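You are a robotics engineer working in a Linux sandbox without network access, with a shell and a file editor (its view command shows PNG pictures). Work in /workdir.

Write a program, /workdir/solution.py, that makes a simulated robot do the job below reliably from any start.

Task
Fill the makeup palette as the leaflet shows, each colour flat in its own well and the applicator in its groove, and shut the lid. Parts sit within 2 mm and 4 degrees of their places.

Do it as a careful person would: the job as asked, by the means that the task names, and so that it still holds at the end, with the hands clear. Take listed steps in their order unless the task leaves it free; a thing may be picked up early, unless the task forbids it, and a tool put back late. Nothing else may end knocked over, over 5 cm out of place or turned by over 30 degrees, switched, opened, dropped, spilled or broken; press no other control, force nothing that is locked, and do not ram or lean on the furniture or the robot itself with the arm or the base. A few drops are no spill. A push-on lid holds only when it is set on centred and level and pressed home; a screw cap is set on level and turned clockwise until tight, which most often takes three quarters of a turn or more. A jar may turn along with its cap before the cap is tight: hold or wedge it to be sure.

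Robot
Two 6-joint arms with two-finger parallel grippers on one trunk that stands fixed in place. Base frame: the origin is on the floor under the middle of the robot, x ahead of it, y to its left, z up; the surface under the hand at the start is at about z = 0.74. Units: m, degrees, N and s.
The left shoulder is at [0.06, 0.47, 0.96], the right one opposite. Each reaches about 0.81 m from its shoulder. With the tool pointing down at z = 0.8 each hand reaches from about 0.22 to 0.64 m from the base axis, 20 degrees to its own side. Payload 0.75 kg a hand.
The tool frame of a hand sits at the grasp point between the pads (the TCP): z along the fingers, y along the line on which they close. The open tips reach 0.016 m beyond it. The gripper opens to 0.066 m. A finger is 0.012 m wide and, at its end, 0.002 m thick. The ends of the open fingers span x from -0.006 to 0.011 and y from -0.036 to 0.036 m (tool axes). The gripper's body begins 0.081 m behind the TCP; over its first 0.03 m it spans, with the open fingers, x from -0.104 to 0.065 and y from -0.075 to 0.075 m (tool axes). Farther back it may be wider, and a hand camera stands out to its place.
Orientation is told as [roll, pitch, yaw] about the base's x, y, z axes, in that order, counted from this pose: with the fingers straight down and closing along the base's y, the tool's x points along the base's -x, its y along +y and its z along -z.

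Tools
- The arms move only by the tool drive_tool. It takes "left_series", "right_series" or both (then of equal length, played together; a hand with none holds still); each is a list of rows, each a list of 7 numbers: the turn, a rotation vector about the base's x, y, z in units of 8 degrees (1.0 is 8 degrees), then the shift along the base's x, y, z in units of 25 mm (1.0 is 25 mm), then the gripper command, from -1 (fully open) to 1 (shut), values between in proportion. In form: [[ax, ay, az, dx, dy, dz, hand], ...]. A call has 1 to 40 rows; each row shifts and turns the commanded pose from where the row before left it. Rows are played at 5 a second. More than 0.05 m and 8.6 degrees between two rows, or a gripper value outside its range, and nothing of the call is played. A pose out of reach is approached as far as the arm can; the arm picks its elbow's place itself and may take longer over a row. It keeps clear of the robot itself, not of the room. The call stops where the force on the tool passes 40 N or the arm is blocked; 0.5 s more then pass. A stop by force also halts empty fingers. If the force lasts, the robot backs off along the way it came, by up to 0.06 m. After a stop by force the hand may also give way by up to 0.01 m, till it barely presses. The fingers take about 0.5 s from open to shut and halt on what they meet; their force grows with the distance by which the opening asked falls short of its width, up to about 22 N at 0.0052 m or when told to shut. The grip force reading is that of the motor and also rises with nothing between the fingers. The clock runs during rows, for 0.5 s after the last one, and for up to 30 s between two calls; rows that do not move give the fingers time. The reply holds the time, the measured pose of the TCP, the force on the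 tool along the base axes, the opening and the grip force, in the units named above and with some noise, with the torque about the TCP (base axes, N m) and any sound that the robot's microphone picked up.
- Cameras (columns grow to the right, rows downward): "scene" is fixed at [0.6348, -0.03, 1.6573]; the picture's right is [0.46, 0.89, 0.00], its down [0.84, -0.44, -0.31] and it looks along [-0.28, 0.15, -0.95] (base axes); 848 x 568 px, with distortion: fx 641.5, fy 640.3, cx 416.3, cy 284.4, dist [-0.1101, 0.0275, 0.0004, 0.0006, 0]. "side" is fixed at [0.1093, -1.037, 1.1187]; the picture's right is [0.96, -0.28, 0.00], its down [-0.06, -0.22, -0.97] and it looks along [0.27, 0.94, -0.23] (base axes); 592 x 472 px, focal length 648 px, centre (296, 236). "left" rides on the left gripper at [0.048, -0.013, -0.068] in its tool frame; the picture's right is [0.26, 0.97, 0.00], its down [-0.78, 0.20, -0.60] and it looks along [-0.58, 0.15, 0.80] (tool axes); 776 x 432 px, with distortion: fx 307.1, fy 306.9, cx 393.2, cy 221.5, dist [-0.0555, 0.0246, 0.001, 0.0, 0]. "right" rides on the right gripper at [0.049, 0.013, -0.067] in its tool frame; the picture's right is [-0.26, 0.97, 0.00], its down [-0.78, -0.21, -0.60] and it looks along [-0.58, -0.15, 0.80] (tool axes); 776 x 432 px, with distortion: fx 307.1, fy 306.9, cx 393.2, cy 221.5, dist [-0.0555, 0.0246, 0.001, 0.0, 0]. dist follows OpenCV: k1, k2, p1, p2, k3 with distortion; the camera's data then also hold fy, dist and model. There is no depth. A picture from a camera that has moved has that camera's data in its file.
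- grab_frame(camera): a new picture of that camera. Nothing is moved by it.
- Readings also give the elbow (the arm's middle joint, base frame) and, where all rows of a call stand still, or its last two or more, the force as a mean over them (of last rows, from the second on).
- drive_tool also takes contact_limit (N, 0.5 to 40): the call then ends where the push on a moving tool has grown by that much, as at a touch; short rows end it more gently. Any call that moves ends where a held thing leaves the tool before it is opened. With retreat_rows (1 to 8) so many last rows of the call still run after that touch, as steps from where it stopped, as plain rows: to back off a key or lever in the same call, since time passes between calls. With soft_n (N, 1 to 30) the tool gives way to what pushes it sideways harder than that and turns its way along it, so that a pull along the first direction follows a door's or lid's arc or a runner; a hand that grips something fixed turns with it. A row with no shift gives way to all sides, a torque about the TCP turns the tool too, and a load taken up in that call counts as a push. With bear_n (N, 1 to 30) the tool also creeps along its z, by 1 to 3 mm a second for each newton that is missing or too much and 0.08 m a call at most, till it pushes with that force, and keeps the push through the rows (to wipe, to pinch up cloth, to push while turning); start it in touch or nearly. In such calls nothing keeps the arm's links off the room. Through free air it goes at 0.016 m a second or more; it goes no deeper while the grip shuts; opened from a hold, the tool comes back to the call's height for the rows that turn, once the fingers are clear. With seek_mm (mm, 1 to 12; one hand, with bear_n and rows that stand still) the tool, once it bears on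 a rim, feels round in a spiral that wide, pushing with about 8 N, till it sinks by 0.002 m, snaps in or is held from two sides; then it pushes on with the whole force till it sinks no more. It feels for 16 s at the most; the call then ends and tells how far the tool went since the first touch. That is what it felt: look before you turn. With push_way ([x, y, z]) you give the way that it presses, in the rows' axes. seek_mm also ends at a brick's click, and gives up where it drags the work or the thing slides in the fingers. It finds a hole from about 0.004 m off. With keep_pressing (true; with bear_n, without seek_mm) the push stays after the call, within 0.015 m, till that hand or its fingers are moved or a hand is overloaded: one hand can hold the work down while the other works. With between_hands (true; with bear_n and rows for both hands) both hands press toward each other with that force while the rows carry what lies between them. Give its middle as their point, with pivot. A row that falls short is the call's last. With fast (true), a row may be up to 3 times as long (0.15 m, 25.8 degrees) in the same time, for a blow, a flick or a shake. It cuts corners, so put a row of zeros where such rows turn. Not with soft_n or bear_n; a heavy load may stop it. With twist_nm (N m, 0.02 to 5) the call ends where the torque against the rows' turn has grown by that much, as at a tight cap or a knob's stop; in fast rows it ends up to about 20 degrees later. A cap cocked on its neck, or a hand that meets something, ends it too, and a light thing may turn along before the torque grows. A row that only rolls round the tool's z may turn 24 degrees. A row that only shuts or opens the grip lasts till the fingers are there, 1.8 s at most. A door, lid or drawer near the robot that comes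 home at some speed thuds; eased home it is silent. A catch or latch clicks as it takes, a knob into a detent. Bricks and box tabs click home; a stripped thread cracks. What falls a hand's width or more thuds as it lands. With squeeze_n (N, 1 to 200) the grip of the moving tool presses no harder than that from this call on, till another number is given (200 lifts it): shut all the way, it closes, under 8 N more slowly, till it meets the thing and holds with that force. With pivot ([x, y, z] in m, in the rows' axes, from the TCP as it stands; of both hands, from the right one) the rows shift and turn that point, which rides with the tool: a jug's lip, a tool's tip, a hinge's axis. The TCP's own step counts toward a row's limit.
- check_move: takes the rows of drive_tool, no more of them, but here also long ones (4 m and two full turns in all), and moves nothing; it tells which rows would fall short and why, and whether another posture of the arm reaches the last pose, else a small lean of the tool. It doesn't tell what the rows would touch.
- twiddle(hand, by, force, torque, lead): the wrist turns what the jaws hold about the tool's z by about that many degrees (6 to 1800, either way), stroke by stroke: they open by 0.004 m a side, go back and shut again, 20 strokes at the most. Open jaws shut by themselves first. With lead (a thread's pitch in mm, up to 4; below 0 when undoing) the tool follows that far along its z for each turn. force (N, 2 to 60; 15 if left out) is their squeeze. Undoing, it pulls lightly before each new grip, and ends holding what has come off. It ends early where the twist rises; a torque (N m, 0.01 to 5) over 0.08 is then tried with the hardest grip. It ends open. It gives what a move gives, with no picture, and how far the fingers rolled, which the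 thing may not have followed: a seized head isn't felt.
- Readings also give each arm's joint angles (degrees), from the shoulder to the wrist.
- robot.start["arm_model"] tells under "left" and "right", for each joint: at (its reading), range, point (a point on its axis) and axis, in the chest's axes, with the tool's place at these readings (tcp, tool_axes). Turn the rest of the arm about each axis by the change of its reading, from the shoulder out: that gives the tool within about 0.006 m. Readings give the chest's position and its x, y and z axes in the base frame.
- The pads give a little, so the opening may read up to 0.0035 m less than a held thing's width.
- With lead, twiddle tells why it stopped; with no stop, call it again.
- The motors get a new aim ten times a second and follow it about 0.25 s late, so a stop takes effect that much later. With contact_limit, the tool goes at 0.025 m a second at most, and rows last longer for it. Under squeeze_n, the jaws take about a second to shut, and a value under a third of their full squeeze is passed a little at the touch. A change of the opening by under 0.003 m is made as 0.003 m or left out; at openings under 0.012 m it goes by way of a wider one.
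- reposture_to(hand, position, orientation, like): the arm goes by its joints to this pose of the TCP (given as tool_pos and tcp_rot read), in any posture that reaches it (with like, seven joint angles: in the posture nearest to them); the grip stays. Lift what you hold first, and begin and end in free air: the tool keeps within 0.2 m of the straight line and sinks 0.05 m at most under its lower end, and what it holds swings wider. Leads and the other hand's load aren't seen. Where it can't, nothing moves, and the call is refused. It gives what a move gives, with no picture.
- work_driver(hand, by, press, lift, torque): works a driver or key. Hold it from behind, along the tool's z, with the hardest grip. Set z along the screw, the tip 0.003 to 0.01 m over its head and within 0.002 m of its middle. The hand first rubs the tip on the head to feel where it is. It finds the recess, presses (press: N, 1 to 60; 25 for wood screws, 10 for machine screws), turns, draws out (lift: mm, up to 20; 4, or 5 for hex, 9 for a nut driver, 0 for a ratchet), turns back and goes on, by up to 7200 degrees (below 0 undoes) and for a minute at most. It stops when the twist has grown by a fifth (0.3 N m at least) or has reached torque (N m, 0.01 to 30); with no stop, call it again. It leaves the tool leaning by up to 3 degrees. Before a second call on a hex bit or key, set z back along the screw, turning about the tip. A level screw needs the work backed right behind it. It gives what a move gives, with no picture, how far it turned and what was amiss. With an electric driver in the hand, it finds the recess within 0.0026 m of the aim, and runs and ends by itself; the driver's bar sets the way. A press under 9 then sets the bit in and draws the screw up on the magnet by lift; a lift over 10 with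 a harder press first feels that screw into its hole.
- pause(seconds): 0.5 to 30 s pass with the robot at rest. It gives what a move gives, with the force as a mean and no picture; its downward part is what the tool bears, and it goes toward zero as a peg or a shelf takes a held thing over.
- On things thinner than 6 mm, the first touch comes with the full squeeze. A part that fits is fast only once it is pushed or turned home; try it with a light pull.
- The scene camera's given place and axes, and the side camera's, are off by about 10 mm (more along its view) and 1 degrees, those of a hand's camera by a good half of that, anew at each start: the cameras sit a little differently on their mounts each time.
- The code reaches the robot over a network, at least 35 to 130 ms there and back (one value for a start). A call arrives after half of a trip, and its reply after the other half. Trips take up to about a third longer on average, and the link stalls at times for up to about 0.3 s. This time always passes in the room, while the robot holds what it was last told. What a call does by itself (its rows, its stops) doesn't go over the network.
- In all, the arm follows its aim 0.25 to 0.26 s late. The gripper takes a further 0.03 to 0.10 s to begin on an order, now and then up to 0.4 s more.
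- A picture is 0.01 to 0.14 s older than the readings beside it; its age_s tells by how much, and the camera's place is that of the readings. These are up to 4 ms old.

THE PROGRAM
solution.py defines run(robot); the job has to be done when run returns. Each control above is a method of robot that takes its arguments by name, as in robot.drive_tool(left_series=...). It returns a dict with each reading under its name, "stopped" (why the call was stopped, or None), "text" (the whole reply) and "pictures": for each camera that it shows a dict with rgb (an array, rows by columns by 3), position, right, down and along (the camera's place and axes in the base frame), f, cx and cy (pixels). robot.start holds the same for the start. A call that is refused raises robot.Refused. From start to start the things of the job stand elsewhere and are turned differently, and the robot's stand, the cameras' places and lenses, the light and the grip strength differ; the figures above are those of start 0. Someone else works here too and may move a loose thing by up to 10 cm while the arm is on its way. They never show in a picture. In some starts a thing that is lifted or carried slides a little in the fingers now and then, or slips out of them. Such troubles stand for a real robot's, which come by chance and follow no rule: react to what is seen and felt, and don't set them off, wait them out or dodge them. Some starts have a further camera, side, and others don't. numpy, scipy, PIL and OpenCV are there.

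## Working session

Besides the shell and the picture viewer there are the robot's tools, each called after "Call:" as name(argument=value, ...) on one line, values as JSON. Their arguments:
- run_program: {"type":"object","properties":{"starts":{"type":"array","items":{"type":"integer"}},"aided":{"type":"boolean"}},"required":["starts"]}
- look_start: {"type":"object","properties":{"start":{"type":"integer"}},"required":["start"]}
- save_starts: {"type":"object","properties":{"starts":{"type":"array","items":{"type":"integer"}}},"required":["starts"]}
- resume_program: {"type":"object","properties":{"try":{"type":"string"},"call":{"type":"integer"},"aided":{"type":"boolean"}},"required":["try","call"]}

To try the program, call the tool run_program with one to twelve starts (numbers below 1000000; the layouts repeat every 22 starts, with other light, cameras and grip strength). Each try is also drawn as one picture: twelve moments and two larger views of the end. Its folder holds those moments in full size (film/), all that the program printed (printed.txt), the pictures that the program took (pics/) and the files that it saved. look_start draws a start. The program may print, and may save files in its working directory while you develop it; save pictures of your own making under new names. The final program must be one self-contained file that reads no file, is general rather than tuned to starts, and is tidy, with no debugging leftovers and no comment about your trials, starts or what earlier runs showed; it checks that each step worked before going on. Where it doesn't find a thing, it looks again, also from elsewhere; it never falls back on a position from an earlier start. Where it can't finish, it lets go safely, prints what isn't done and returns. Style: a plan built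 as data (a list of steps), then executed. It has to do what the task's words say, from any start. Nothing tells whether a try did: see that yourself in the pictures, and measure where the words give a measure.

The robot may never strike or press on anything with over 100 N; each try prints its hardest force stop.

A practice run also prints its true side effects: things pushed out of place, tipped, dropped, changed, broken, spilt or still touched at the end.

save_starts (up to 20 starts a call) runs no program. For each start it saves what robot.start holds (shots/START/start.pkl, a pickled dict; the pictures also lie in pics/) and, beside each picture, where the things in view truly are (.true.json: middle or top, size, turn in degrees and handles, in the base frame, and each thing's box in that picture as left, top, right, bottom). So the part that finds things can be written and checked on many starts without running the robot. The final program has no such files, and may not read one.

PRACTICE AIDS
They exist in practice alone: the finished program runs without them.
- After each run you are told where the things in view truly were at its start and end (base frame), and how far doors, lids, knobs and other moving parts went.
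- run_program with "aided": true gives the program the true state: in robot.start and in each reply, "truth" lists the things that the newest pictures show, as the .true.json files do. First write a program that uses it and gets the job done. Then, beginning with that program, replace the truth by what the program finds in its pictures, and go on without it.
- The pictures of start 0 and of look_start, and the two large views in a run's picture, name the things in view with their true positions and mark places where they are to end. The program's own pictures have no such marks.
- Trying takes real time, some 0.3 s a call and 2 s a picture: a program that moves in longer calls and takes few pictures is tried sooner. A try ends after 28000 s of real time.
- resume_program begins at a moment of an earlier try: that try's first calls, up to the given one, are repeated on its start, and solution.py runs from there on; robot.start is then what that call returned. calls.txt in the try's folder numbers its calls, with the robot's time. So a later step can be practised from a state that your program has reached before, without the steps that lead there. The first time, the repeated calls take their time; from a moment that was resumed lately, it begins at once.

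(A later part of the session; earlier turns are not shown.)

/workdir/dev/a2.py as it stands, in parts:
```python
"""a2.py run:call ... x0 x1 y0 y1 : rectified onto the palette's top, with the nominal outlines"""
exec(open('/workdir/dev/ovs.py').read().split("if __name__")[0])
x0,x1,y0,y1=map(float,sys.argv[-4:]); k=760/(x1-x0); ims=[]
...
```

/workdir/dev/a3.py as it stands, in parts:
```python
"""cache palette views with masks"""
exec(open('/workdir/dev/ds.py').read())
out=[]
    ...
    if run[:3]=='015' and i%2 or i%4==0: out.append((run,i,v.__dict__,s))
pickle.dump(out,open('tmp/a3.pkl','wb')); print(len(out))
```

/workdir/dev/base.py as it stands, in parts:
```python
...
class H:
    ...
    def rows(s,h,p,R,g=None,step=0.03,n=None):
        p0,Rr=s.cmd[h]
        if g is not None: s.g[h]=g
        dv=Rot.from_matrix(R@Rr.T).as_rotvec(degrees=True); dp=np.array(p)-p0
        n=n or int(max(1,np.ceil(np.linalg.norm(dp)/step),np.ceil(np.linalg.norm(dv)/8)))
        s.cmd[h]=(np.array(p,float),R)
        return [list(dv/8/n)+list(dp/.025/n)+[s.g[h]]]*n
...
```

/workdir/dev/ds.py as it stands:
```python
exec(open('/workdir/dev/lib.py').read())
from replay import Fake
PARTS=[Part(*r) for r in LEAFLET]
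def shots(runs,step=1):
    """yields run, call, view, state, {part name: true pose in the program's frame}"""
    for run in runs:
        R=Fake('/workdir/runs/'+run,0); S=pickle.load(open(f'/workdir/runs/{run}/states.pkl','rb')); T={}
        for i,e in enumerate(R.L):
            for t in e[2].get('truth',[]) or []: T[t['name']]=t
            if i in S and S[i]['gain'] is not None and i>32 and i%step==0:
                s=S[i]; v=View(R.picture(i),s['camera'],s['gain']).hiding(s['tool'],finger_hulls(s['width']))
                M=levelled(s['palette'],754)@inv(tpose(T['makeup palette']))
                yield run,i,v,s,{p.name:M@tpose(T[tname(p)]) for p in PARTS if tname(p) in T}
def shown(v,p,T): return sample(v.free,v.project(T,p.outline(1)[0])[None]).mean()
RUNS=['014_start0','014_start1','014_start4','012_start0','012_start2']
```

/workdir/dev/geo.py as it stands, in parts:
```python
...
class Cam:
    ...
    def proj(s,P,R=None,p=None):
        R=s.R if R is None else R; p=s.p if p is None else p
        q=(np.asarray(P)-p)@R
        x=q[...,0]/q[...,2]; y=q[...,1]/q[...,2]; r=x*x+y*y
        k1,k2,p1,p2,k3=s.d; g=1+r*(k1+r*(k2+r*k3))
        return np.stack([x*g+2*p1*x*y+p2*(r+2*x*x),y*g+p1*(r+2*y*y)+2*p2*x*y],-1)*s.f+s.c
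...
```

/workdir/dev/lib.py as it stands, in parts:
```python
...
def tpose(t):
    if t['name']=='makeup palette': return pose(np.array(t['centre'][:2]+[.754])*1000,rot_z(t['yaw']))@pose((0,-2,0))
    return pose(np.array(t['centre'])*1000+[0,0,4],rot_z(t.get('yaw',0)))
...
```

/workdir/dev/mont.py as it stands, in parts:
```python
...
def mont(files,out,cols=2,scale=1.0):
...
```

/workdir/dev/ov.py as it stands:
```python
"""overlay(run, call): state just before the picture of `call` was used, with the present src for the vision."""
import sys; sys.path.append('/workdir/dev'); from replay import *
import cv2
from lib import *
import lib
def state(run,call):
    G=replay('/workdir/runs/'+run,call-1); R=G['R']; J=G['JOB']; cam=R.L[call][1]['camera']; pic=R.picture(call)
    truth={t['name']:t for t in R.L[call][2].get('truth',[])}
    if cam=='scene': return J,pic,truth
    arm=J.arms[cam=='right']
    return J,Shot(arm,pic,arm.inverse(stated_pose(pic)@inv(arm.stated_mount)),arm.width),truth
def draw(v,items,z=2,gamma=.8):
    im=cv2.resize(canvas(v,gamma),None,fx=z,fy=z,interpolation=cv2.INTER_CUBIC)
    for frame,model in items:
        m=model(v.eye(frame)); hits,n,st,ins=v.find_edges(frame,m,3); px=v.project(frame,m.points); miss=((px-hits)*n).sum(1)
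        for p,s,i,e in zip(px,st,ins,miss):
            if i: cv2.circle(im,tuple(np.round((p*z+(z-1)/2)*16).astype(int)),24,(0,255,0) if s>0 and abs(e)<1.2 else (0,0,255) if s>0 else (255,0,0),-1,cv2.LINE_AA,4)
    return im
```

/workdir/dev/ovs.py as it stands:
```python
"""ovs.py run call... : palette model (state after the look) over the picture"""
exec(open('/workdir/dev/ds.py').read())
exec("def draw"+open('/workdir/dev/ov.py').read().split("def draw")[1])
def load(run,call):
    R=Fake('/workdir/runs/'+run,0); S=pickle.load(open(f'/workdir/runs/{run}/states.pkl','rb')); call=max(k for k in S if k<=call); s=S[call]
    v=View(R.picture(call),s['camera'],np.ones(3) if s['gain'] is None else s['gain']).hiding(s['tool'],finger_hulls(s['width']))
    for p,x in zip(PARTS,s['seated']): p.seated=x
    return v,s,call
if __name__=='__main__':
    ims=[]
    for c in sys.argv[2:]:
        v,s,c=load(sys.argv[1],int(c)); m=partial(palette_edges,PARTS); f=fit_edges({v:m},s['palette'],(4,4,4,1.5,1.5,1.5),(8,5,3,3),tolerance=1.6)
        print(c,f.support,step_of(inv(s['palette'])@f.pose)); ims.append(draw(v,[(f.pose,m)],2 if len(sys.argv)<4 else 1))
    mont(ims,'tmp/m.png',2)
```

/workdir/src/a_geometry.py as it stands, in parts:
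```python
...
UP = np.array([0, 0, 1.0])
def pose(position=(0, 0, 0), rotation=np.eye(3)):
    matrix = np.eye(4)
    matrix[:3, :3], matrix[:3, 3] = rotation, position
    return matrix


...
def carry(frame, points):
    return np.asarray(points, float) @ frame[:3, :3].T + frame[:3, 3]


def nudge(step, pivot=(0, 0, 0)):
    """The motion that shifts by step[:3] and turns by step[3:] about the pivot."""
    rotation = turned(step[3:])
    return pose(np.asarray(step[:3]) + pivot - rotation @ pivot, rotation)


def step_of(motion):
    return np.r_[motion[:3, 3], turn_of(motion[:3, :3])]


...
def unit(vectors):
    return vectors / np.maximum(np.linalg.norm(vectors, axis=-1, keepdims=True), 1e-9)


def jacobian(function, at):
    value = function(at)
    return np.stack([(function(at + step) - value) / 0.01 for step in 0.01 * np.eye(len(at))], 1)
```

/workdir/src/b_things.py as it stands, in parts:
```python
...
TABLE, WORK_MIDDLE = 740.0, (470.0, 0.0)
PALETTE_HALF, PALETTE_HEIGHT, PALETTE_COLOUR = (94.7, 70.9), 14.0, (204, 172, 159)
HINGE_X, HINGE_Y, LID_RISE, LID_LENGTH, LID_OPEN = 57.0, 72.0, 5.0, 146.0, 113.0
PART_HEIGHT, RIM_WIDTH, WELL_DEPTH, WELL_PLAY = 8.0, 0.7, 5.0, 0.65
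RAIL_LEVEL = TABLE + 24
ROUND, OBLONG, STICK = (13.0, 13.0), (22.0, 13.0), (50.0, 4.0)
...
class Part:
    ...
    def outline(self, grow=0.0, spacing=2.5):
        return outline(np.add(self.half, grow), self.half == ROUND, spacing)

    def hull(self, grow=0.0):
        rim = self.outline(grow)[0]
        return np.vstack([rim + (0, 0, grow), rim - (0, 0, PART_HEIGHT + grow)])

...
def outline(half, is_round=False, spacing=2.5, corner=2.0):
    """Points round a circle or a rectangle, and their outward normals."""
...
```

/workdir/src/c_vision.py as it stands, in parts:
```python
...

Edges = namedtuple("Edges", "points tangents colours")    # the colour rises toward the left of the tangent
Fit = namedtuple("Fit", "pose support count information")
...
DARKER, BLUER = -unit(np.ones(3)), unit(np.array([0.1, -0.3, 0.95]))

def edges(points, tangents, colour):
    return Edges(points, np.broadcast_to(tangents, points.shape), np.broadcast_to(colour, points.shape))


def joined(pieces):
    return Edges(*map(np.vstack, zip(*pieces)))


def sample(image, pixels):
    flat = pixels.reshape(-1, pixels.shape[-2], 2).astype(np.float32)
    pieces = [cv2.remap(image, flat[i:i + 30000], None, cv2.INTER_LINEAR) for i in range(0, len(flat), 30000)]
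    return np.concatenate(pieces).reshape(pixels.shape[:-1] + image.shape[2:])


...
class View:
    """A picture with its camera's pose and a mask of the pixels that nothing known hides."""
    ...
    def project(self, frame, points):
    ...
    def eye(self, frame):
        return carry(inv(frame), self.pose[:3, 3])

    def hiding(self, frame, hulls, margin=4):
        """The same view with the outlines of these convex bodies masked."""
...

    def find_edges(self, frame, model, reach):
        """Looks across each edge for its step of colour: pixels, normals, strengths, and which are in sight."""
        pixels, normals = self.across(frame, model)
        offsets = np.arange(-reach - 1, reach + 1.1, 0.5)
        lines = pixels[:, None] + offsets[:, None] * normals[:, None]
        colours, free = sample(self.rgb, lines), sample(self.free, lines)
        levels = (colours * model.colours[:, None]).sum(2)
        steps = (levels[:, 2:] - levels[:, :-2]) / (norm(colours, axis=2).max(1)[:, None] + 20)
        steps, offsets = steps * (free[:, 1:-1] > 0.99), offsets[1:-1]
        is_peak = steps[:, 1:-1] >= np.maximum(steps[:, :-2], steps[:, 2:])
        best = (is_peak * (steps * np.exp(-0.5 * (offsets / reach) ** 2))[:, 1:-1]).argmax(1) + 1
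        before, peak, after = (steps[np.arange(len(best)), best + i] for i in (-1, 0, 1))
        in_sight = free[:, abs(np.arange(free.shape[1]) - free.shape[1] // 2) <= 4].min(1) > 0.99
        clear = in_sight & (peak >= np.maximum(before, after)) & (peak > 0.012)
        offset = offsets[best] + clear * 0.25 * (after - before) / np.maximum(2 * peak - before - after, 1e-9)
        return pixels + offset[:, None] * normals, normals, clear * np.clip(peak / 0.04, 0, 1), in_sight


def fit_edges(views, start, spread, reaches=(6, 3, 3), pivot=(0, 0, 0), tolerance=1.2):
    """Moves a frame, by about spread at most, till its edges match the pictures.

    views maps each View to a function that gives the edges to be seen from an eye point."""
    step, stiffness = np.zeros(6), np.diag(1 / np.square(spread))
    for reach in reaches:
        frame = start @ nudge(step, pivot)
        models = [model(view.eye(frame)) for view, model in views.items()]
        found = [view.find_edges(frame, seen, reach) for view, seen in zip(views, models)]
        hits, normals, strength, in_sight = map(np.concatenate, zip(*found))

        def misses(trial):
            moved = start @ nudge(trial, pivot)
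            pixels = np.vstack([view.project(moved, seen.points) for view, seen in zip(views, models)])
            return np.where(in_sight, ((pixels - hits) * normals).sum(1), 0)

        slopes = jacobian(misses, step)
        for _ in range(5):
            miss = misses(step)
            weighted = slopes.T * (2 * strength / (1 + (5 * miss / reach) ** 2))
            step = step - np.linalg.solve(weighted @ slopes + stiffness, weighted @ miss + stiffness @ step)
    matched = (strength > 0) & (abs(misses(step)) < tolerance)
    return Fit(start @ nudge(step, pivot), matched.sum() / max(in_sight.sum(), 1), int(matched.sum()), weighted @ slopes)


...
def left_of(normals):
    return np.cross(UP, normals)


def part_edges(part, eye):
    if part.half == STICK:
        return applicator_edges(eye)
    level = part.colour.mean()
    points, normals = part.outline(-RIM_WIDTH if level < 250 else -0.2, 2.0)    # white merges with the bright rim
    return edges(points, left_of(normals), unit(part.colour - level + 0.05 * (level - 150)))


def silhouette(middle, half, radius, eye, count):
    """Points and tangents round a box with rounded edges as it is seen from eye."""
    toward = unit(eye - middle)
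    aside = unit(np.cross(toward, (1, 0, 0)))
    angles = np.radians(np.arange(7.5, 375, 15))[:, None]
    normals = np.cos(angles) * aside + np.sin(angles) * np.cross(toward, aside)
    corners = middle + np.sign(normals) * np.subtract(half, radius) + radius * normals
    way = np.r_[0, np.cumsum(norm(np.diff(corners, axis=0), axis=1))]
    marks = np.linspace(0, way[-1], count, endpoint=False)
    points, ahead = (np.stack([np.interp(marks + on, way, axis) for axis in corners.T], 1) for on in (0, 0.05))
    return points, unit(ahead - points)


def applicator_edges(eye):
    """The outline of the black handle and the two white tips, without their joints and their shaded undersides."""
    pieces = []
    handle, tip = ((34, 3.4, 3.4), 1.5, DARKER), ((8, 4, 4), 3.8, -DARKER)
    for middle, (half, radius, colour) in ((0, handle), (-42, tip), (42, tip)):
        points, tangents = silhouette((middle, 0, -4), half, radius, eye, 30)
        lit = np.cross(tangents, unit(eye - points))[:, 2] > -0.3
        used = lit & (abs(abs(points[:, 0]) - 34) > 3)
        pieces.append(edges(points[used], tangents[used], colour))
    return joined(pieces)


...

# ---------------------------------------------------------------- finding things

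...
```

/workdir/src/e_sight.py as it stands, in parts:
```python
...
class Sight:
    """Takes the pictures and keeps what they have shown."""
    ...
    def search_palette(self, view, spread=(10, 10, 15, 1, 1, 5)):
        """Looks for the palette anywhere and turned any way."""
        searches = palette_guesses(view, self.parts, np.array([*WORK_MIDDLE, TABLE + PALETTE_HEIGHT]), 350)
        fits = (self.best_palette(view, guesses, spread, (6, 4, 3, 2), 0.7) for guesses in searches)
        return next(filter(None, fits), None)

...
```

```bash
cd /workdir; cat > dev/a4.py <<'EOF'
exec(open('/workdir/dev/ds.py').read())
import inspect
Edges=namedtuple("Edges","points tangents colours echoes")
def edges(points,tangents,colour,echo=0.0): return Edges(points,*(np.broadcast_to(f,points.shape) for f in (tangents,colour,echo)))
src=open('/workdir/src/c_vision.py').read()
a=src.index("    def find_edges"); b=src.index("def fit_edges")
code=src[a:b].replace("colours, free = sample(self.rgb, lines), sample(self.free, lines)","echoes = self.project(frame, model.points + model.echoes) - pixels\n        colours, free = (sample(self.rgb, lines) + sample(self.rgb, lines + echoes[:, None])) / 2, sample(self.free, lines)")
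exec("class V2(View):\n"+code)
def make(variant,outer=1.3,play=0.3,half=PALETTE_HALF,nominal=True,lo=-0.3,hi=0.15,rimcut=None):
  def model(seated,eye,tags=False):
    points, normals = outline(half, spacing=4, corner=8)
    plain = (normals[:, 1] < 0.5) | (abs(abs(points[:, 0]) - HINGE_X) > 16)
    f=(unit(points-eye)*normals).sum(1)
    if rimcut is not None: plain&=f>rimcut
    pieces = [edges(points[plain], left_of(normals[plain]), BLUER)]; T=[[('rim',tuple(n.round()),x) for n,x in zip(normals[plain],f[plain])]]
    for part,st in zip(PARTS,seated):
        if st is not None:
            st=part.seat if nominal else st
            seen = part_edges(part, carry(inv(st), eye))
            pieces.append(edges(carry(st, seen.points), seen.tangents @ st[:3, :3].T, seen.colours))
            T.append([('pan',part.name,x) for x in (unit(pieces[-1].points-eye)*np.cross(pieces[-1].tangents,-UP)).sum(1)*-1])
            continue
        points, normals = part.outline(WELL_PLAY if variant=='old' else outer)
        points = carry(part.well, points)
        facing = (unit(points - eye) * normals).sum(1)
        wall, brim = facing > hi, facing < lo; u=wall|brim
        if variant=='old':
            points = points - np.outer(wall, (0, 0, 0.8)) + 0.55 * brim[:, None] * normals
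            pieces.append(edges(points[u], left_of(normals[u]), DARKER))
        else:
            echo=-(outer-play)*(normals+UP)*wall[:,None]*(variant=='echo')
            pieces.append(edges(points[u], left_of(normals[u]), DARKER,echo[u]))
        T.append([('well',{ROUND:'round',OBLONG:'oblong',STICK:'groove'}[part.half],x) for x in facing[u]])
    return (joined(pieces),sum(T,[])) if tags else joined(pieces)
  return model
D=pickle.load(open('tmp/a3.pkl','rb'))
def views():
    for run,i,d,s in D:
        v=V2.__new__(V2); v.__dict__=dict(d); v.rgb=np.float32(v.rgb); v.free=np.float32(v.free); yield run,i,v,s
def test(name,model,detail=False):
    R=[];S=[];res={}
    for run,i,v,s in views():
        m=partial(model,s['seated']); f=fit_edges({v:m},s['palette'],(4,4,4,1.5,1.5,1.5),(8,5,3,3),tolerance=1.6)
        if f.support<.55: continue
        R.append(step_of(inv(s['palette'])@f.pose)); S.append(f.support)
        if detail:
            e,T=m(v.eye(f.pose),True); hits,n,st,ins=v.find_edges(f.pose,e,5); px=v.project(f.pose,e.points)
            out=np.cross(e.tangents,UP); sc=((v.project(f.pose,e.points+.1*out)-px)*n).sum(1)*10
            for t,x,a,b in zip(T,((hits-px)*n).sum(1)/sc,st,ins):
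                if b: res.setdefault((t[0],t[1],int(np.clip(np.floor(t[2]/.2),-3,2))),[]).append(x if a>.3 else np.nan)
    R=np.array(R); print(f'{name:22} n{len(R)} support {np.mean(S):.3f} p10 {np.percentile(S,10):.2f} mean',R.mean(0),'p75',np.percentile(abs(R),75,axis=0),'p95',np.percentile(abs(R),95,axis=0)[2:5],flush=True)
    if detail:
        for k in sorted({k[:2] for k in res},key=str):
            print(f'{str(k[1])[:40].replace("np.float64",""):14.14}',*[ (lambda x:f'{np.nanmedian(x):5.2f}±{np.nanpercentile(abs(x-np.nanmedian(x)),75):4.2f} {100*np.isnan(x).mean():3.0f}%|' if np.isfinite(x).sum()>25 else ' '*15+'|')(np.array(res.get((*k,j),[]))) for j in range(-3,3)])
if __name__=='__main__':
    np.set_printoptions(legacy='1.25')
    test('old measured',make('old',nominal=False)); test('old nominal',make('old')); test('echo',make('echo',lo=0.15),True); test('echo gap',make('echo')); test('outer',make('outer',lo=.15))
EOF
time python3 dev/a4.py
```

```text
old measured           n273 support 0.963 p10 0.92 mean [ 0.01 -0.01 -0.02  0.02  0.    0.01] p75 [0.32 0.29 0.31 0.22 0.18 0.1 ] p95 [0.6  0.49 0.43]
old nominal            n273 support 0.941 p10 0.89 mean [ 0.07 -0.    0.02  0.04 -0.07  0.02] p75 [0.45 0.31 0.37 0.31 0.31 0.16] p95 [0.74 0.63 0.6 ]
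echo                   n273 support 0.931 p10 0.87 mean [ 0.09 -0.03  0.21 -0.01 -0.12  0.01] p75 [0.46 0.35 0.55 0.45 0.43 0.18] p95 [1.01 1.07 0.72]
applicator                    | -0.30±1.40   0%| -0.16±1.93   0%|  0.10±0.55   3%|  0.31±0.42   0%|                |
black           0.05±0.35   0%| -0.01±0.38   0%|  0.00±0.41   0%| -0.01±0.52   0%| -0.03±0.43   0%| -0.03±0.40   0%|
blue            0.26±0.42   0%|  0.25±0.41   0%|  0.17±0.34   0%|  0.05±0.29   0%| -0.06±0.42   0%| -0.14±0.45   0%|
blusher         0.23±0.63   0%|  0.04±0.31   0%|  0.11±0.39   0%| -0.01±0.52   0%|  0.12±0.30   0%| -0.17±0.39   0%|
bronzer        -0.05±0.15   0%|  0.05±0.15   0%|  0.15±0.21   0%|  0.02±0.17   0%| -0.07±0.16   0%|  0.19±0.35   0%|
brown           0.01±0.39   0%| -0.18±0.32   0%| -0.23±0.37   0%| -0.02±0.57   0%|  0.16±0.38   0%|  0.11±0.41   0%|
green           0.23±0.21   0%|  0.12±0.26   0%|  0.08±0.36   0%|  0.01±0.38   0%|  0.02±0.36   0%|  0.04±0.20   0%|
highlighter    -0.25±0.59   0%| -0.25±0.29   0%|  0.03±0.28   0%|  0.20±0.41   0%|  0.01±0.36   0%|  0.26±0.47   0%|
orange          0.13±0.36   0%|  0.10±0.54   0%|  0.03±0.61   0%|  0.00±0.59   0%| -0.03±0.51   0%| -0.19±0.44   0%|
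purple          0.10±0.31   0%|  0.00±0.26   0%| -0.06±0.29   0%| -0.04±0.27   0%|  0.01±0.24   0%|  0.00±0.25   0%|
red             0.01±0.24   0%| -0.01±0.28   0%| -0.03±0.22   0%| -0.03±0.23   0%| -0.07±0.23   0%| -0.06±0.24   0%|
white          -0.15±0.57   0%| -0.02±0.52   0%|  0.13±0.46   0%|  0.09±0.38   0%|  0.03±0.35   0%| -0.23±0.53   0%|
yellow         -0.00±0.21   0%| -0.02±0.23   0%|  0.01±0.25   0%|  0.01±0.26   0%|  0.01±0.28   0%| -0.01±0.21   0%|
(-0.0, -1.0, 0                |                | -0.03±0.53   0%| -0.00±0.21   0%| -0.20±0.24   0%| -0.52±0.29   3%|
(-1.0, 0.0, 0.                | -0.12±0.19   0%|  0.13±0.41   0%|  0.07±0.26   0%|  0.00±0.20   1%|  0.07±0.31   1%|
(0.0, 1.0, 0.0                |                |  0.07±0.20   0%|  0.03±0.28   0%| -0.07±0.26   0%| -0.09±0.29   0%|
(1.0, 0.0, 0.0                | -0.11±0.09   0%|                | -0.02±0.28   0%| -0.07±0.27   0%| -0.25±0.32   1%|
groove          0.19±0.26   2%|  0.06±0.28   0%| -0.06±0.39   0%| -0.18±0.53   0%|  0.24±0.18   0%|  0.19±0.17   0%|
oblong          0.13±0.25   1%|  0.08±0.33   0%| -0.12±0.41   0%| -0.08±0.58   0%|  0.20±0.20   0%|  0.16±0.16   0%|
round           0.21±0.27   1%|  0.04±0.32   0%| -0.12±0.40   0%| -0.05±0.62   0%|  0.21±0.23   0%|  0.17±0.20   0%|
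echo gap               n273 support 0.944 p10 0.89 mean [ 0.07 -0.03  0.21 -0.   -0.12  0.01] p75 [0.46 0.34 0.57 0.4  0.4  0.19] p95 [1.01 1.01 0.69]
outer                  n273 support 0.874 p10 0.78 mean [ 0.11 -0.04 -0.07  0.13  0.01  0.  ] p75 [0.48 0.4  0.49 0.48 0.44 0.2 ] p95 [1.03 1.07 0.79]
real	0m41.020s
user	0m40.676s
sys	0m0.401s
```

```bash
cd /workdir; cat > dev/a5.py <<'EOF'
exec(open('/workdir/dev/a4.py').read().split("if __name__")[0])
import scipy.sparse as sp, scipy.sparse.linalg as sl
np.set_printoptions(legacy='1.25')
P={}; 
def g(k): return P.get(k,0.0)
def build(run,seated,eye):
    """edges, and for each parameter (name, mask, direction array)"""
    pcs=[];par=[];n=0
    def add(e,ps):
        nonlocal n
        pts=e.points.copy()
        for k,d in ps:
            d=np.broadcast_to(d,pts.shape); pts=pts+g(k)*d; par.append((k,n,d))
        pcs.append(e._replace(points=pts)); n+=len(pts)
    points, normals = outline((95,71), spacing=4, corner=8)
    f=(unit(points-eye)*normals).sum(1)
    u = ((normals[:, 1] < 0.5) | (abs(abs(points[:, 0]) - HINGE_X) > 16))&(f>-.05); N=normals[u]
    add(edges(points[u]-.5*UP,left_of(N),BLUER),[('rim z',UP),*[(f'rim {a}',N*(N@d>.5)[:,None]) for a,d in (('right',(1,0,0)),('left',(-1,0,0)),('back',(0,1,0)),('front',(0,-1,0)))]])
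    for part,st in zip(PARTS,seated):
        if st is not None:
            if part.half==STICK: continue
            e=part_edges(part,eye); N=-np.cross(UP,e.tangents)
            add(e._replace(points=carry(part.seat,e.points)),[('grow '+part.name,N),('pan z',UP),((run,part.name,'x'),np.array([1.,0,0])),((run,part.name,'y'),np.array([0,1.,0]))]+([((run,part.name,'yaw'),np.cross(UP,e.points)/57.3)] if part.half==OBLONG else []))
            continue
        points, normals = part.outline(1.5); points = carry(part.well, points); facing = (unit(points - eye) * normals).sum(1)
        kind={ROUND:'round',OBLONG:'oblong',STICK:'groove'}[part.half]
        for nm,u in (('far',facing>.15),('near',facing<-.3)):
            N=normals[u]; ps=[(f'{nm} {kind} out',N)]+([('far z',UP)] if nm=='far' else [])
            if kind!='round': ps+=[(kind+' long',N*abs(N[:,:1])),(kind+' x',np.array([1.,0,0])),(kind+' y',np.array([0,1.,0]))]
            add(edges(points[u],left_of(N),DARKER,-(N+UP)*(nm=='far')),ps)
    return joined(pcs),par
POSE={}
for it in range(4):
    keys={};H={};rows=[];RES=[]
    for run,i,v,s in views():
        if (run,i) in POSE: fr=POSE[run,i]
        else: fr=s['palette']
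        fr=fit_edges({v:lambda eye:build(run,s['seated'],eye)[0]},fr,(4,4,4,1.5,1.5,1.5),(3,3) if it else (8,5,3,3)).pose; POSE[run,i]=fr
        e,par=build(run,s['seated'],v.eye(fr)); hits,n,st,ins=v.find_edges(fr,e,3); px=v.project(fr,e.points); miss=np.where(ins,((px-hits)*n).sum(1),0)
        w=st*ins/(1+(miss/.7)**2); RES.append(abs(miss[(st>0)&ins]))
        Jp=jacobian(lambda t:(v.project(fr@nudge(t),e.points)*n).sum(1),np.zeros(6))
        G=np.stack([((v.project(fr,e.points+.01*d)-px)*n).sum(1)/.01 for d in np.eye(3)],1)
        cols={}
        for k,a,d in par: cols.setdefault(k,np.zeros(len(px)))[a:a+len(d)]+=(G[a:a+len(d)]*d).sum(1)
        r=(px-v.centre); rr=(r**2).sum(1)/v.focal[0]**2
        if LENS:=len(sys.argv)>1: cols[run,s['arm'],'k1%']=(r*n).sum(1)*rr/100; cols[run,s['arm'],'aspect%']=r[:,1]*n[:,1]/100
        J=np.stack(list(cols.values()),1); W=Jp.T*w; proj=lambda X:X-Jp@np.linalg.solve(W@Jp+1e-3*np.eye(6),W@X)
        J=proj(J); rows.append(([keys.setdefault(k,len(keys)) for k in cols],(J.T*w)@J,(J.T*w)@proj(miss)))
    A=np.eye(len(keys))*4.; b=np.array([4.*g(k) for k in keys])
    for idx,h,gr in rows: A[np.ix_(idx,idx)]+=h; b[idx]+=gr
    d=-np.linalg.solve(A,b); lens={}
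    for k,j in keys.items():
        if k[-1] in('k1%','aspect%'): lens[k]=round(d[j],2)
        else: P[k]=g(k)+d[j]
    R=np.concatenate(RES); print(it,'median',np.median(R).round(3),'p90',np.percentile(R,90).round(2),flush=True)
print({k:round(x,2) for k,x in P.items() if isinstance(k,str)}); print(lens)
for run in sorted({k[0] for k in P if not isinstance(k,str)}): print(run,[(round(g((run,p.name,'x')),1),round(g((run,p.name,'y')),1)) for p in PARTS[:12]])
R=np.array([step_of(inv(s['palette'])@POSE[run,i]) for run,i,d,s in D]); print(R.mean(0),np.percentile(abs(R),75,axis=0),np.percentile(abs(R),95,axis=0))
pickle.dump((P,POSE),open('tmp/a5.pkl','wb'))
EOF
time python3 dev/a5.py lens
```

```text
0 median 0.332 p90 1.2
1 median 0.169 p90 0.53
2 median 0.162 p90 0.5
3 median 0.162 p90 0.5
{'rim z': 0.22, 'rim right': -0.24, 'rim left': -0.2, 'rim back': -0.2, 'rim front': -0.2, 'far round out': 0.09, 'far z': 0.12, 'near round out': -0.19, 'far oblong out': 0.11, 'oblong long': -0.03, 'oblong x': 0.03, 'oblong y': -0.01, 'near oblong out': -0.17, 'far groove out': 0.14, 'groove long': 0.08, 'groove x': 0.03, 'groove y': 0.05, 'near groove out': -0.21, 'grow white': -0.01, 'pan z': -0.45, 'grow yellow': 0.02, 'grow orange': 0.0, 'grow red': -0.01, 'grow purple': 0.01, 'grow blue': 0.08, 'grow green': 0.1, 'grow brown': -0.04, 'grow black': -0.02, 'grow highlighter': 0.11, 'grow blusher': 0.1, 'grow bronzer': 0.05}
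{('015_start0', 'left', 'k1%'): -0.18, ('015_start0', 'left', 'aspect%'): 0.0, ('015_start0', 'right', 'k1%'): -0.19, ('015_start0', 'right', 'aspect%'): 0.06, ('015_start1', 'right', 'k1%'): -0.21, ('015_start1', 'right', 'aspect%'): 0.02, ('015_start1', 'left', 'k1%'): -0.17, ('015_start1', 'left', 'aspect%'): 0.06, ('015_start4', 'right', 'k1%'): -0.11, ('015_start4', 'right', 'aspect%'): -0.01, ('015_start4', 'left', 'k1%'): -0.14, ('015_start4', 'left', 'aspect%'): 0.07, ('015_start15', 'left', 'k1%'): -0.19, ('015_start15', 'left', 'aspect%'): 0.09, ('015_start15', 'right', 'k1%'): 0.11, ('015_start15', 'right', 'aspect%'): -0.1}
015_start0 [(-0.2, -0.4), (-0.3, -0.4), (0.4, 0.1), (-0.1, 0.0), (0.2, 0.2), (-0.4, -0.5), (-0.2, 0.1), (-0.5, 0.3), (-0.6, 0.3), (0.5, 0.4), (-0.3, 0.1), (-0.5, -0.4)]
015_start1 [(0.0, 0.6), (0.5, 0.0), (-0.4, -0.2), (0.4, -0.3), (0.4, 0.0), (0.5, -0.4), (0.6, 0.5), (-0.1, 0.2), (0.3, -0.2), (0.5, 0.3), (-0.3, -0.3), (0.3, -0.4)]
015_start15 [(-0.2, 0.2), (0.1, 0.5), (0.1, -0.4), (-0.0, 0.5), (0.4, 0.4), (-0.2, -0.5), (-0.1, 0.5), (0.1, -0.6), (0.1, -0.6), (0.6, 0.6), (-0.4, -0.3), (0.4, 0.0)]
015_start4 [(0.4, 0.0), (-0.1, 0.1), (-0.3, 0.2), (-0.5, -0.3), (-0.1, -0.2), (-0.4, 0.4), (-0.1, 0.5), (-0.3, 0.2), (-0.5, -0.3), (-0.5, 0.4), (0.3, 0.5), (-0.3, -0.4)]
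[ 0.02  0.01  0.31  0.06 -0.06  0.05] [0.31 0.28 0.57 0.22 0.21 0.14] [0.83 0.64 0.88 0.6  0.51 0.3 ]
real	0m26.078s
user	0m41.882s
sys	0m0.436s
```

```bash
cd /workdir; for s in 0 1 4; do grep -v TEXT runs/015_start$s/debug.txt | grep -A14 'grasp applicator' | grep -v sink | cut -c1-200 | head -8;  grep -E 'lie applicator|TRUTH applicator|release' runs/015_start$s/debug.txt | tail -7 | cut -c1-200; done
```

```text
[1305] grasp applicator right [  1.  26. 180.] [ 1. 26. 92.] 1.3 [397.27  -3.13 756.26]
  [1308] part applicator 1.0 found [-2.68  0.3   0.74] lean 0.0 residual [-0.1   0.08  0.71 -0.21 -0.33  0.03] z 764.0
  [1310] part applicator 1.0 found [-0.15  0.15  0.7 ] lean 0.1 residual [-0.21  0.13  0.65 -0.37 -0.35  0.04] z 764.1
[1320] grip [1.24 0.35 0.43] now [1.03 0.22 0.02] width 6.5
[1323] held [(0.6, 29, array([ 0.39, -0.28, -0.02,  0.02, -0.13, -0.2 ])), (0.67, 31, array([-3.41, -0.24, -0.07,  0.02, -7.5 ,  1.03]))]
  [1323] palette fit 1.0 200
  [1323] palette 1.0 200 [ 0.22  0.29 -0.47 -0.79 -0.57  0.22]
[1299] at release: free 5.0 missing [-0.25  0.37  0.52] entered 2.9
[1335] at release: free 4.3 missing [ 0.59  0.5  -0.08] entered 2.5
[1335] TRUTH applicator [-1.06 -0.5   5.  ] tilt 1 yaw 0.0 palette [0.463, -0.004, 0.748] -88.0
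[1341] lie applicator 0.56 77 [ 0.32  5.04  4.52  1.42 -2.06  6.68] highest 6.4
[1341] TRUTH applicator [-1.06 -0.5   3.  ] tilt 0 yaw 0.0 palette [0.463, -0.004, 0.748] -88.0
[1346] lie applicator 0.4 51 [-0.33 -3.08 -0.84 -2.54 -2.37  4.36] highest 1.3
[1346] TRUTH applicator [-1.06 -0.5   3.  ] tilt 0 yaw 0.0 palette [0.463, -0.004, 0.748] -88.0
[900] grasp applicator right [  1.  26. 182.] [ 1. 26. 98.] 1.3 [ 455.39 -101.28  755.97]
  [903] part applicator 1.0 found [ 0.04  0.91 -0.14] lean 0.0 residual [-0.09 -0.01 -0.17 -0.08 -0.29  0.03] z 764.0
  [905] part applicator 1.0 found [0.01 0.18 0.31] lean 0.0 residual [-0.13  0.09  0.21 -0.03 -0.34  0.03] z 764.0
--
[1083] grasp applicator right [ 1. 34. 99.] [  1.  34. 120.] 0.4 [330. -20. 748.]
[1087] part applicator 0.78 found [ 2.2  -2.19 -7.24] lean 0.0 residual [-0.   -0.    0.01  0.39 -0.24  0.  ] z 757.0
  [1089] part applicator 0.96 found [-0.29 -0.1   0.3 ] lean 0.1 residual [-0.26 -0.07  0.11  0.86 -0.06 -0.03] z 757.1
[1100] grip [-1.32 -0.51 -0.36] now [-1.23 -0.61 -0.36] width 6.1
[1238] TRUTH applicator [-1.17 -0.04  3.  ] tilt 0 yaw 0.0 palette [0.512, -0.094, 0.748] -81.0
[1251] lie applicator 0.28 38 [0.36 6.58 2.72 3.24 2.65 1.  ] highest 5.1
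[1251] TRUTH applicator [-1.17 -0.04  3.  ] tilt 0 yaw 0.0 palette [0.512, -0.094, 0.748] -81.0
[1318] at release: free 5.0 missing [-0.38  0.26 -0.19] entered 4.3
[1318] TRUTH applicator [-0.18 -0.19  4.  ] tilt 1 yaw 0.0 palette [0.511, -0.094, 0.748] -81.0
[1324] lie applicator 0.43 56 [-0.88 -2.91 -1.31 18.82 -1.62  0.07] highest 1.3
[1324] TRUTH applicator [-0.18 -0.19  3.  ] tilt 0 yaw 0.0 palette [0.511, -0.094, 0.748] -81.0
[823] grasp applicator right [  1.  34. 182.] [ 1. 34.  8.] 1.6 [465.32 -69.64 756.85]
  [827] part applicator 1.0 found [ 0.21  0.64 -0.27] lean 0.0 residual [-0.09 -0.01 -0.25 -0.1  -0.2   0.02] z 764.0
  [829] part applicator 1.0 found [ 0.01 -0.03  0.03] lean 0.0 residual [-0.11 -0.    0.03 -0.12 -0.29  0.02] z 764.0
[875] TRUTH applicator [ 0.84 -0.19  3.  ] tilt 1 yaw 0.0 palette [0.48, -0.125, 0.748] -172.0
[881] lie applicator 0.35 45 [ 1.09 -7.3   3.58  2.17 -2.11 -2.75] highest 5.5
[881] TRUTH applicator [ 0.84 -0.19  3.  ] tilt 0 yaw 0.0 palette [0.48, -0.125, 0.748] -172.0
[900] lie applicator 0.79 111 [ 0.2  -0.31  1.37  2.4  -0.78 -0.24] highest 2.2
[900] TRUTH applicator [ 0.84 -0.19  3.  ] tilt 0 yaw 0.0 palette [0.48, -0.125, 0.748] -172.0
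[919] lie applicator 0.78 103 [ 0.12 -0.34  1.54  4.15 -0.86 -0.37] highest 2.5
[919] TRUTH applicator [ 0.84 -0.19  3.  ] tilt 0 yaw 0.0 palette [0.48, -0.125, 0.748] -172.0
```

```bash
cd /workdir; cat > dev/a6.py <<'EOF'
"""a6.py part run:call ... : crops round a part's seat with its model"""
exec(open('/workdir/dev/ovs.py').read().split("if __name__")[0])
p=[p for p in PARTS if p.name==sys.argv[1]][0]; ims=[]
for a in sys.argv[2:]:
    run,c=a.split(':'); v,s,c=load(run,int(c)); m=partial(palette_edges,PARTS)
    f=fit_edges({v.hiding(s['palette']@p.seat,[p.hull(3)]):m},s['palette'],(4,4,4,1.5,1.5,1.5),(8,5,3,3),tolerance=1.6)
    fr=f.pose@p.seat; im=draw(v,[(fr,partial(part_edges,p))],3); px=v.project(fr,p.hull(8))*3
    x0,y0=np.maximum(px.min(0),0).astype(int); x1,y1=px.max(0).astype(int); im=im[y0:y1,x0:x1]
    if im.shape[0]>im.shape[1]: im=np.rot90(im).copy()
    k=min(780/im.shape[1],330/im.shape[0]); im=cv2.resize(im,None,fx=k,fy=k,interpolation=cv2.INTER_AREA); im=np.pad(im,((0,331-im.shape[0]),(0,781-im.shape[1]),(0,0)))
    cv2.putText(im,f'{run}:{c} eye {np.round(v.eye(fr))}',(5,15),0,.5,(0,255,255)); ims.append(im)
mont(ims,'tmp/m.png',2)
EOF
python3 dev/a6.py applicator 015_start0:1339 015_start0:1341 015_start1:1321 015_start1:1324 015_start4:879 015_start4:900
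```

```text
(no output)
```

View /workdir/tmp/m.png

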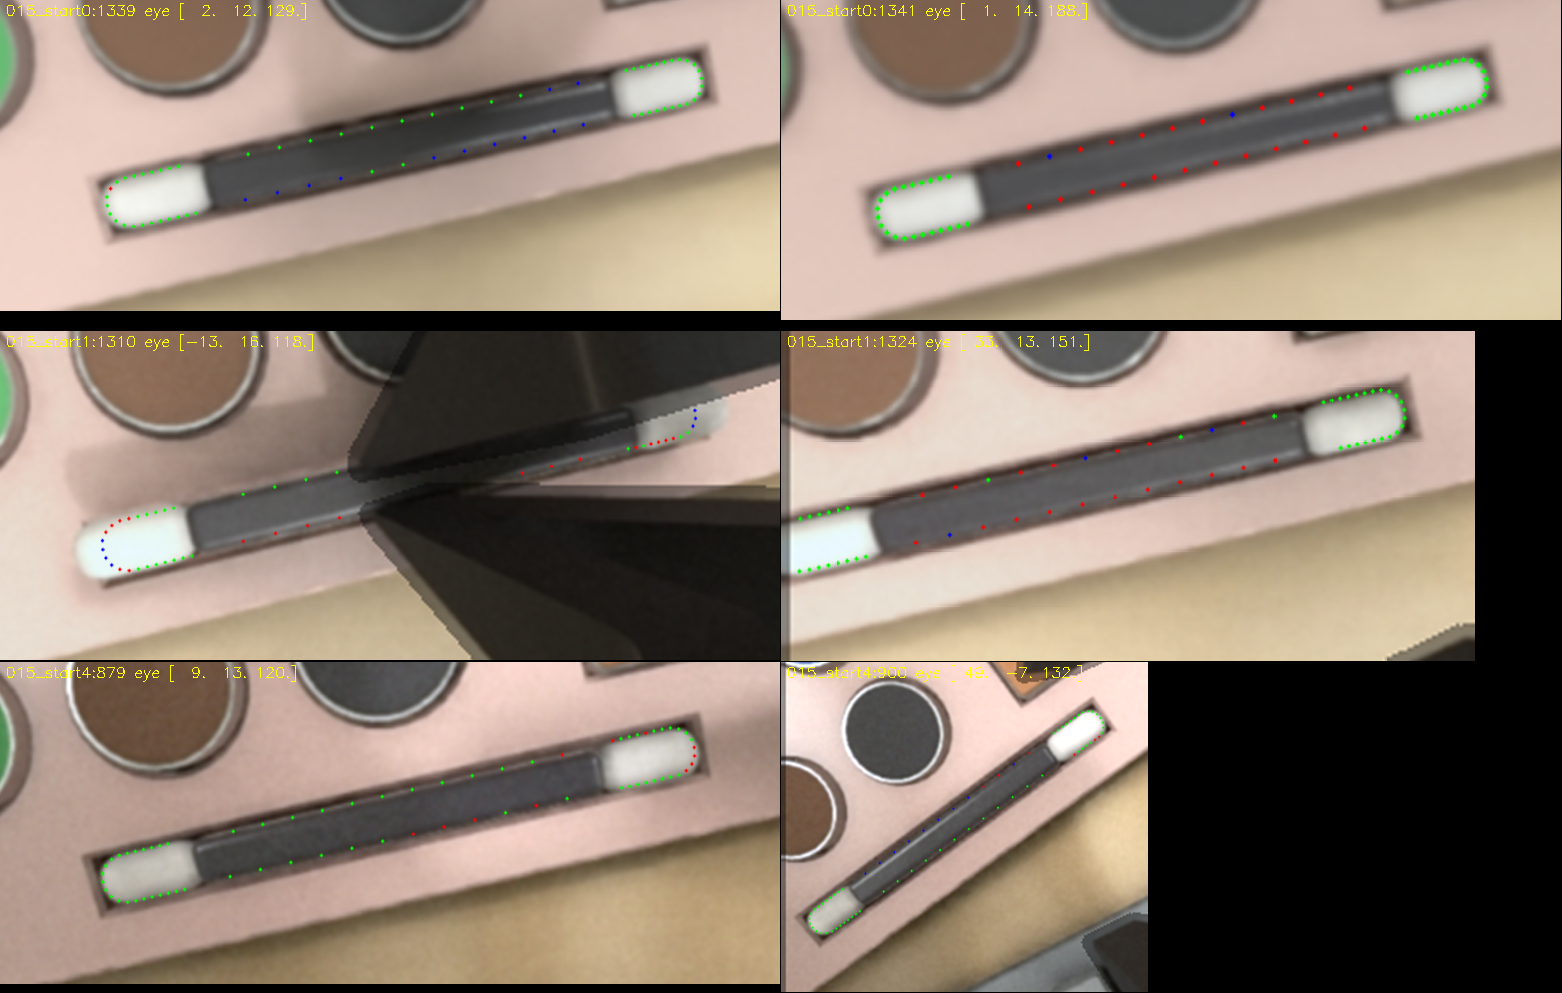

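```bash
cd /workdir; cp -r src tmp/src_015; python3 - <<'EOF'
import re
def sub(f,a,b,n=1):
    s=open(f).read(); assert s.count(a)>=1,(f,a); open(f,'w').write(s.replace(a,b) if n==0 else s.replace(a,b,n))
f='src/b_things.py'
sub(f,"(94.7, 70.9), 14.0","(94.8, 70.8), 14.0")
sub(f,"PART_HEIGHT, RIM_WIDTH, WELL_DEPTH, WELL_PLAY = 8.0, 0.7, 5.0, 0.65","PART_HEIGHT, RIM_WIDTH, POWDER_DEPTH = 8.0, 0.7, 0.45\nWELL_DEPTH, WELL_PLAY, CHAMFER = 5.0, 0.6, 1.0")
f='src/c_vision.py'
sub(f,'''Edges = namedtuple("Edges", "points tangents colours")    # the colour rises toward the left of the tangent''',
'''# The colour rises toward the left of the tangent; the echo leads to a second such step close by.
Edges = namedtuple("Edges", "points tangents colours echoes")''')
sub(f,'''def edges(points, tangents, colour):
    return Edges(points, np.broadcast_to(tangents, points.shape), np.broadcast_to(colour, points.shape))
''','''def edges(points, tangents, colour, echo=0.0):
    return Edges(points, *(np.broadcast_to(field, points.shape) for field in (tangents, colour, echo)))
''')
sub(f,'''        colours, free = sample(self.rgb, lines), sample(self.free, lines)
''','''        echoes = lines + (self.project(frame, model.points + model.echoes) - pixels)[:, None]
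        colours, free = (sample(self.rgb, lines) + sample(self.rgb, echoes)) / 2, sample(self.free, lines)
''')
s=open(f).read()
a=s.index("def part_edges"); b=s.index("def silhouette")
s=s[:a]+'''def part_edges(part, eye, sunk=False):
    if part.half == STICK:
        return applicator_edges(eye, sunk)
    level = part.colour.mean()
    points, normals = part.outline(-np.interp(level, (170, 255), (RIM_WIDTH, 0.45)), 2.0)    # light colours merge with the rim
    return edges(points - POWDER_DEPTH * UP, left_of(normals), unit(part.colour - level + 0.05 * (level - 150)))


'''+s[b:]
a=s.index("def applicator_edges"); b=s.index("# ---------------------------------------------------------------- finding things")
s=s[:a]+'''def applicator_edges(eye, sunk):
    """The two white tips and the black handle, without joints and shaded undersides. Sunk, the handle has no outline."""
    tip, handle, pieces = ((8, 4, 4), 3.8, -DARKER), ((34, 3.4, 3.4), 1.5, DARKER), []
    for middle, (half, radius, colour) in ((-42, tip), (42, tip), (0, handle))[:2 if sunk else 3]:
        points, tangents = silhouette((middle, 0, -4), half, radius, eye, 30)
        lit = np.cross(tangents, unit(eye - points))[:, 2] > -0.3
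        used = lit & (abs(abs(points[:, 0]) - 34) > 3)
        pieces.append(edges(points[used], tangents[used], colour))
    return joined(pieces)


def palette_edges(parts, eye):
    """The palette's rim, its empty wells and the parts that lie in the others."""
    points, normals = outline(PALETTE_HALF, spacing=4, corner=8)
    plain = (normals[:, 1] < 0.5) | (abs(abs(points[:, 0]) - HINGE_X) > 16)
    far = (unit(points - eye) * normals).sum(1) > -0.05
    if NEARMODE == 'skip':
        plain &= far
    points = points - np.outer(np.where(far | (NEARMODE == 'top'), 0.3, PALETTE_HEIGHT - 1), UP)
    pieces = [edges(points[plain], left_of(normals[plain]), BLUER)]
    for part in parts:
        if part.seated is not None:
            seen = part_edges(part, carry(inv(part.seated), eye), sunk=True)
            pieces.append(edges(carry(part.seated, seen.points), seen.tangents @ part.seated[:3, :3].T, seen.colours))
            continue
        points, normals = part.outline(WELL_PLAY + CHAMFER)
        points = carry(part.well, points)
        facing = (unit(points - eye) * normals).sum(1)
        far, near = facing > 0.15, facing < -0.3        # on the far side the wall shows below the chamfer
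        pieces.append(edges(points[far], left_of(normals[far]), DARKER, -CHAMFER * (normals[far] + UP)))
        pieces.append(edges(points[near] - 0.3 * normals[near], left_of(normals[near]), DARKER))
    return joined(pieces)


NEARMODE = 'top'

'''+s[b:]
open(f,'w').write(s)
EOF
sed -n 1,200p dev/y6.py | head -40; ls shots/0 shots/0/pics
```

```text
exec(open('/workdir/dev/x1.py').read().split("if __name__")[0])
miss={}; n=0
for s in [*range(24),26,32]:
    arms,parts,W,view,found,tr=setup(s)
    if not found: continue
    for p in parts:
        f=part_finds(view,p,part_guesses(view,p,np.array([*WORK_MIDDLE,RAIL_LEVEL]),400)); n+=1
        if p.pose is None:
            if f: print(s,p.name,'hidden but found',f[0][:2,3])
        elif not f or apart(f[0],p.pose)>8 or len(f)>1: print(s,p.name,[(x-p.pose)[:2,3].round() for x in f])
print(n)
shots/0:
pics
start.pkl

shots/0/pics:
000_left.json
000_left.png
000_left.true.json
000_right.json
000_right.png
000_right.true.json
000_scene.json
000_scene.png
000_scene.true.json
000_side.json
000_side.png
000_side.true.json
```

```bash
cd /workdir; cat dev/x1.py | head -30; cat > dev/a7.py <<'EOF'
exec(open('/workdir/dev/ds.py').read())
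class RB:
    def __init__(s,st): s.start=st
for NEARMODE in ('top','bottom','skip'):
    out=[];E=[]
    for s in [*range(0,22),26,32]:
        st=pickle.load(open(f'shots/{s}/start.pkl','rb')); tr={t['name']:t for t in json.load(open(f'shots/{s}/pics/000_scene.true.json'))} if isinstance(json.load(open(f'shots/{s}/pics/000_scene.true.json')),list) else None
        S=Sight(RB(st),[],PARTS); v=View(st['pictures']['scene'],S.scene_pose); f=S.search_palette(v)
        out.append(f'{s}:{f.support:.2f}/{f.count}' if f else f'{s}:--')
        if f and tr and 'makeup palette' in tr: E.append(step_of(inv(tpose(tr['makeup palette']))@f.pose))
    print(NEARMODE,*out); print(np.mean(E,0),np.std(E,0),flush=True)
EOF
time python3 dev/a7.py
```

```text
exec(open('/workdir/dev/lib.py').read())
def setup(s):
    S=pickle.load(open(f'shots/{s}/start.pkl','rb')); tr={}
    for g in glob.glob(f'shots/{s}/pics/*.true.json'): tr.update({t['name']:t for t in json.load(open(g))['things']})
    class Rb:
        start=S
        def grab_frame(camera): return S
    arms=[Arm(Rb,h) for h in ('left','right')]; parts=[Part(*r) for r in LEAFLET]; W=tpose(tr['makeup palette'])
    sight=Sight(Rb,arms,parts); view,found=sight.scene_view(False)
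    if found: view.pose=W@inv(sight.palette)@view.pose
    for p in parts:
        if tname(p) in tr: p.pose=tpose(tr[tname(p)])
    return arms,parts,W,view,found,tr
if __name__=='__main__':
  ims=[]
  for s in map(int,sys.argv[1:]):
    arms,parts,W,view,found,tr=setup(s)
    T=Table(view,W,max(p.pose[0,3] for p in parts if p.pose is not None))
    rgb,free,places=view.from_above(np.array([*WORK_MIDDLE,TABLE]),400,4.)
    im=np.clip(rgb[:,:,::-1],0,255).astype(np.uint8).copy(); im[T.gaps==0]=im[T.gaps==0]//2+np.uint8([100,0,0])
    for j,f in enumerate(T.foot):
        if f<1000: im[int((f-WORK_MIDDLE[0]+400)/4),j]=(0,0,255)
    im=cv2.resize(im[::-1,::-1],None,fx=1.5,fy=1.5,interpolation=cv2.INTER_NEAREST); cv2.putText(im,f'{s} {found}',(5,15),0,.5,(0,255,255)); ims.append(im)
  mont(ims,'tmp/m.png',6)
top 0:1.00/322 1:-- 2:0.82/354 3:-- 4:0.91/143 5:0.75/287 6:0.85/170 7:0.95/324 8:1.00/176 9:0.88/154 10:1.00/185 11:0.80/314 12:0.93/260 13:1.00/339 14:-- 15:0.94/411 16:-- 17:-- 18:1.00/323 19:0.99/154 20:0.85/286 21:1.00/342 26:0.72/230 32:0.97/458
nan nan
bottom 0:1.00/324 1:-- 2:0.74/293 3:-- 4:0.91/143 5:0.76/283 6:0.85/170 7:0.94/315 8:1.00/176 9:0.88/154 10:1.00/185 11:0.73/288 12:0.91/255 13:1.00/333 14:-- 15:0.88/386 16:-- 17:-- 18:1.00/297 19:0.99/154 20:0.85/284 21:1.00/339 26:0.72/228 32:0.90/426
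nan nan
skip 0:1.00/296 1:-- 2:0.81/294 3:0.70/236 4:0.91/143 5:0.79/243 6:0.85/170 7:0.94/279 8:1.00/176 9:0.88/154 10:1.00/185 11:0.80/282 12:0.96/227 13:1.00/308 14:-- 15:0.94/384 16:-- 17:-- 18:1.00/284 19:0.99/154 20:0.85/247 21:1.00/333 26:0.79/226 32:0.97/425
nan nan
numpy/_core/fromnumeric.py:3860: RuntimeWarning: Mean of empty slice.
  return _methods._mean(a, axis=axis, dtype=dtype,
numpy/_core/_methods.py:144: RuntimeWarning: invalid value encountered in scalar divide
  ret = ret.dtype.type(ret / rcount)
numpy/_core/_methods.py:222: RuntimeWarning: Degrees of freedom <= 0 for slice
  ret = _var(a, axis=axis, dtype=dtype, out=out, ddof=ddof,
numpy/_core/_methods.py:180: RuntimeWarning: invalid value encountered in divide
  arrmean = um.true_divide(arrmean, div, out=arrmean,
numpy/_core/_methods.py:214: RuntimeWarning: invalid value encountered in scalar divide
  ret = ret.dtype.type(ret / rcount)

real	0m55.313s
user	0m54.588s
sys	0m0.458s
```

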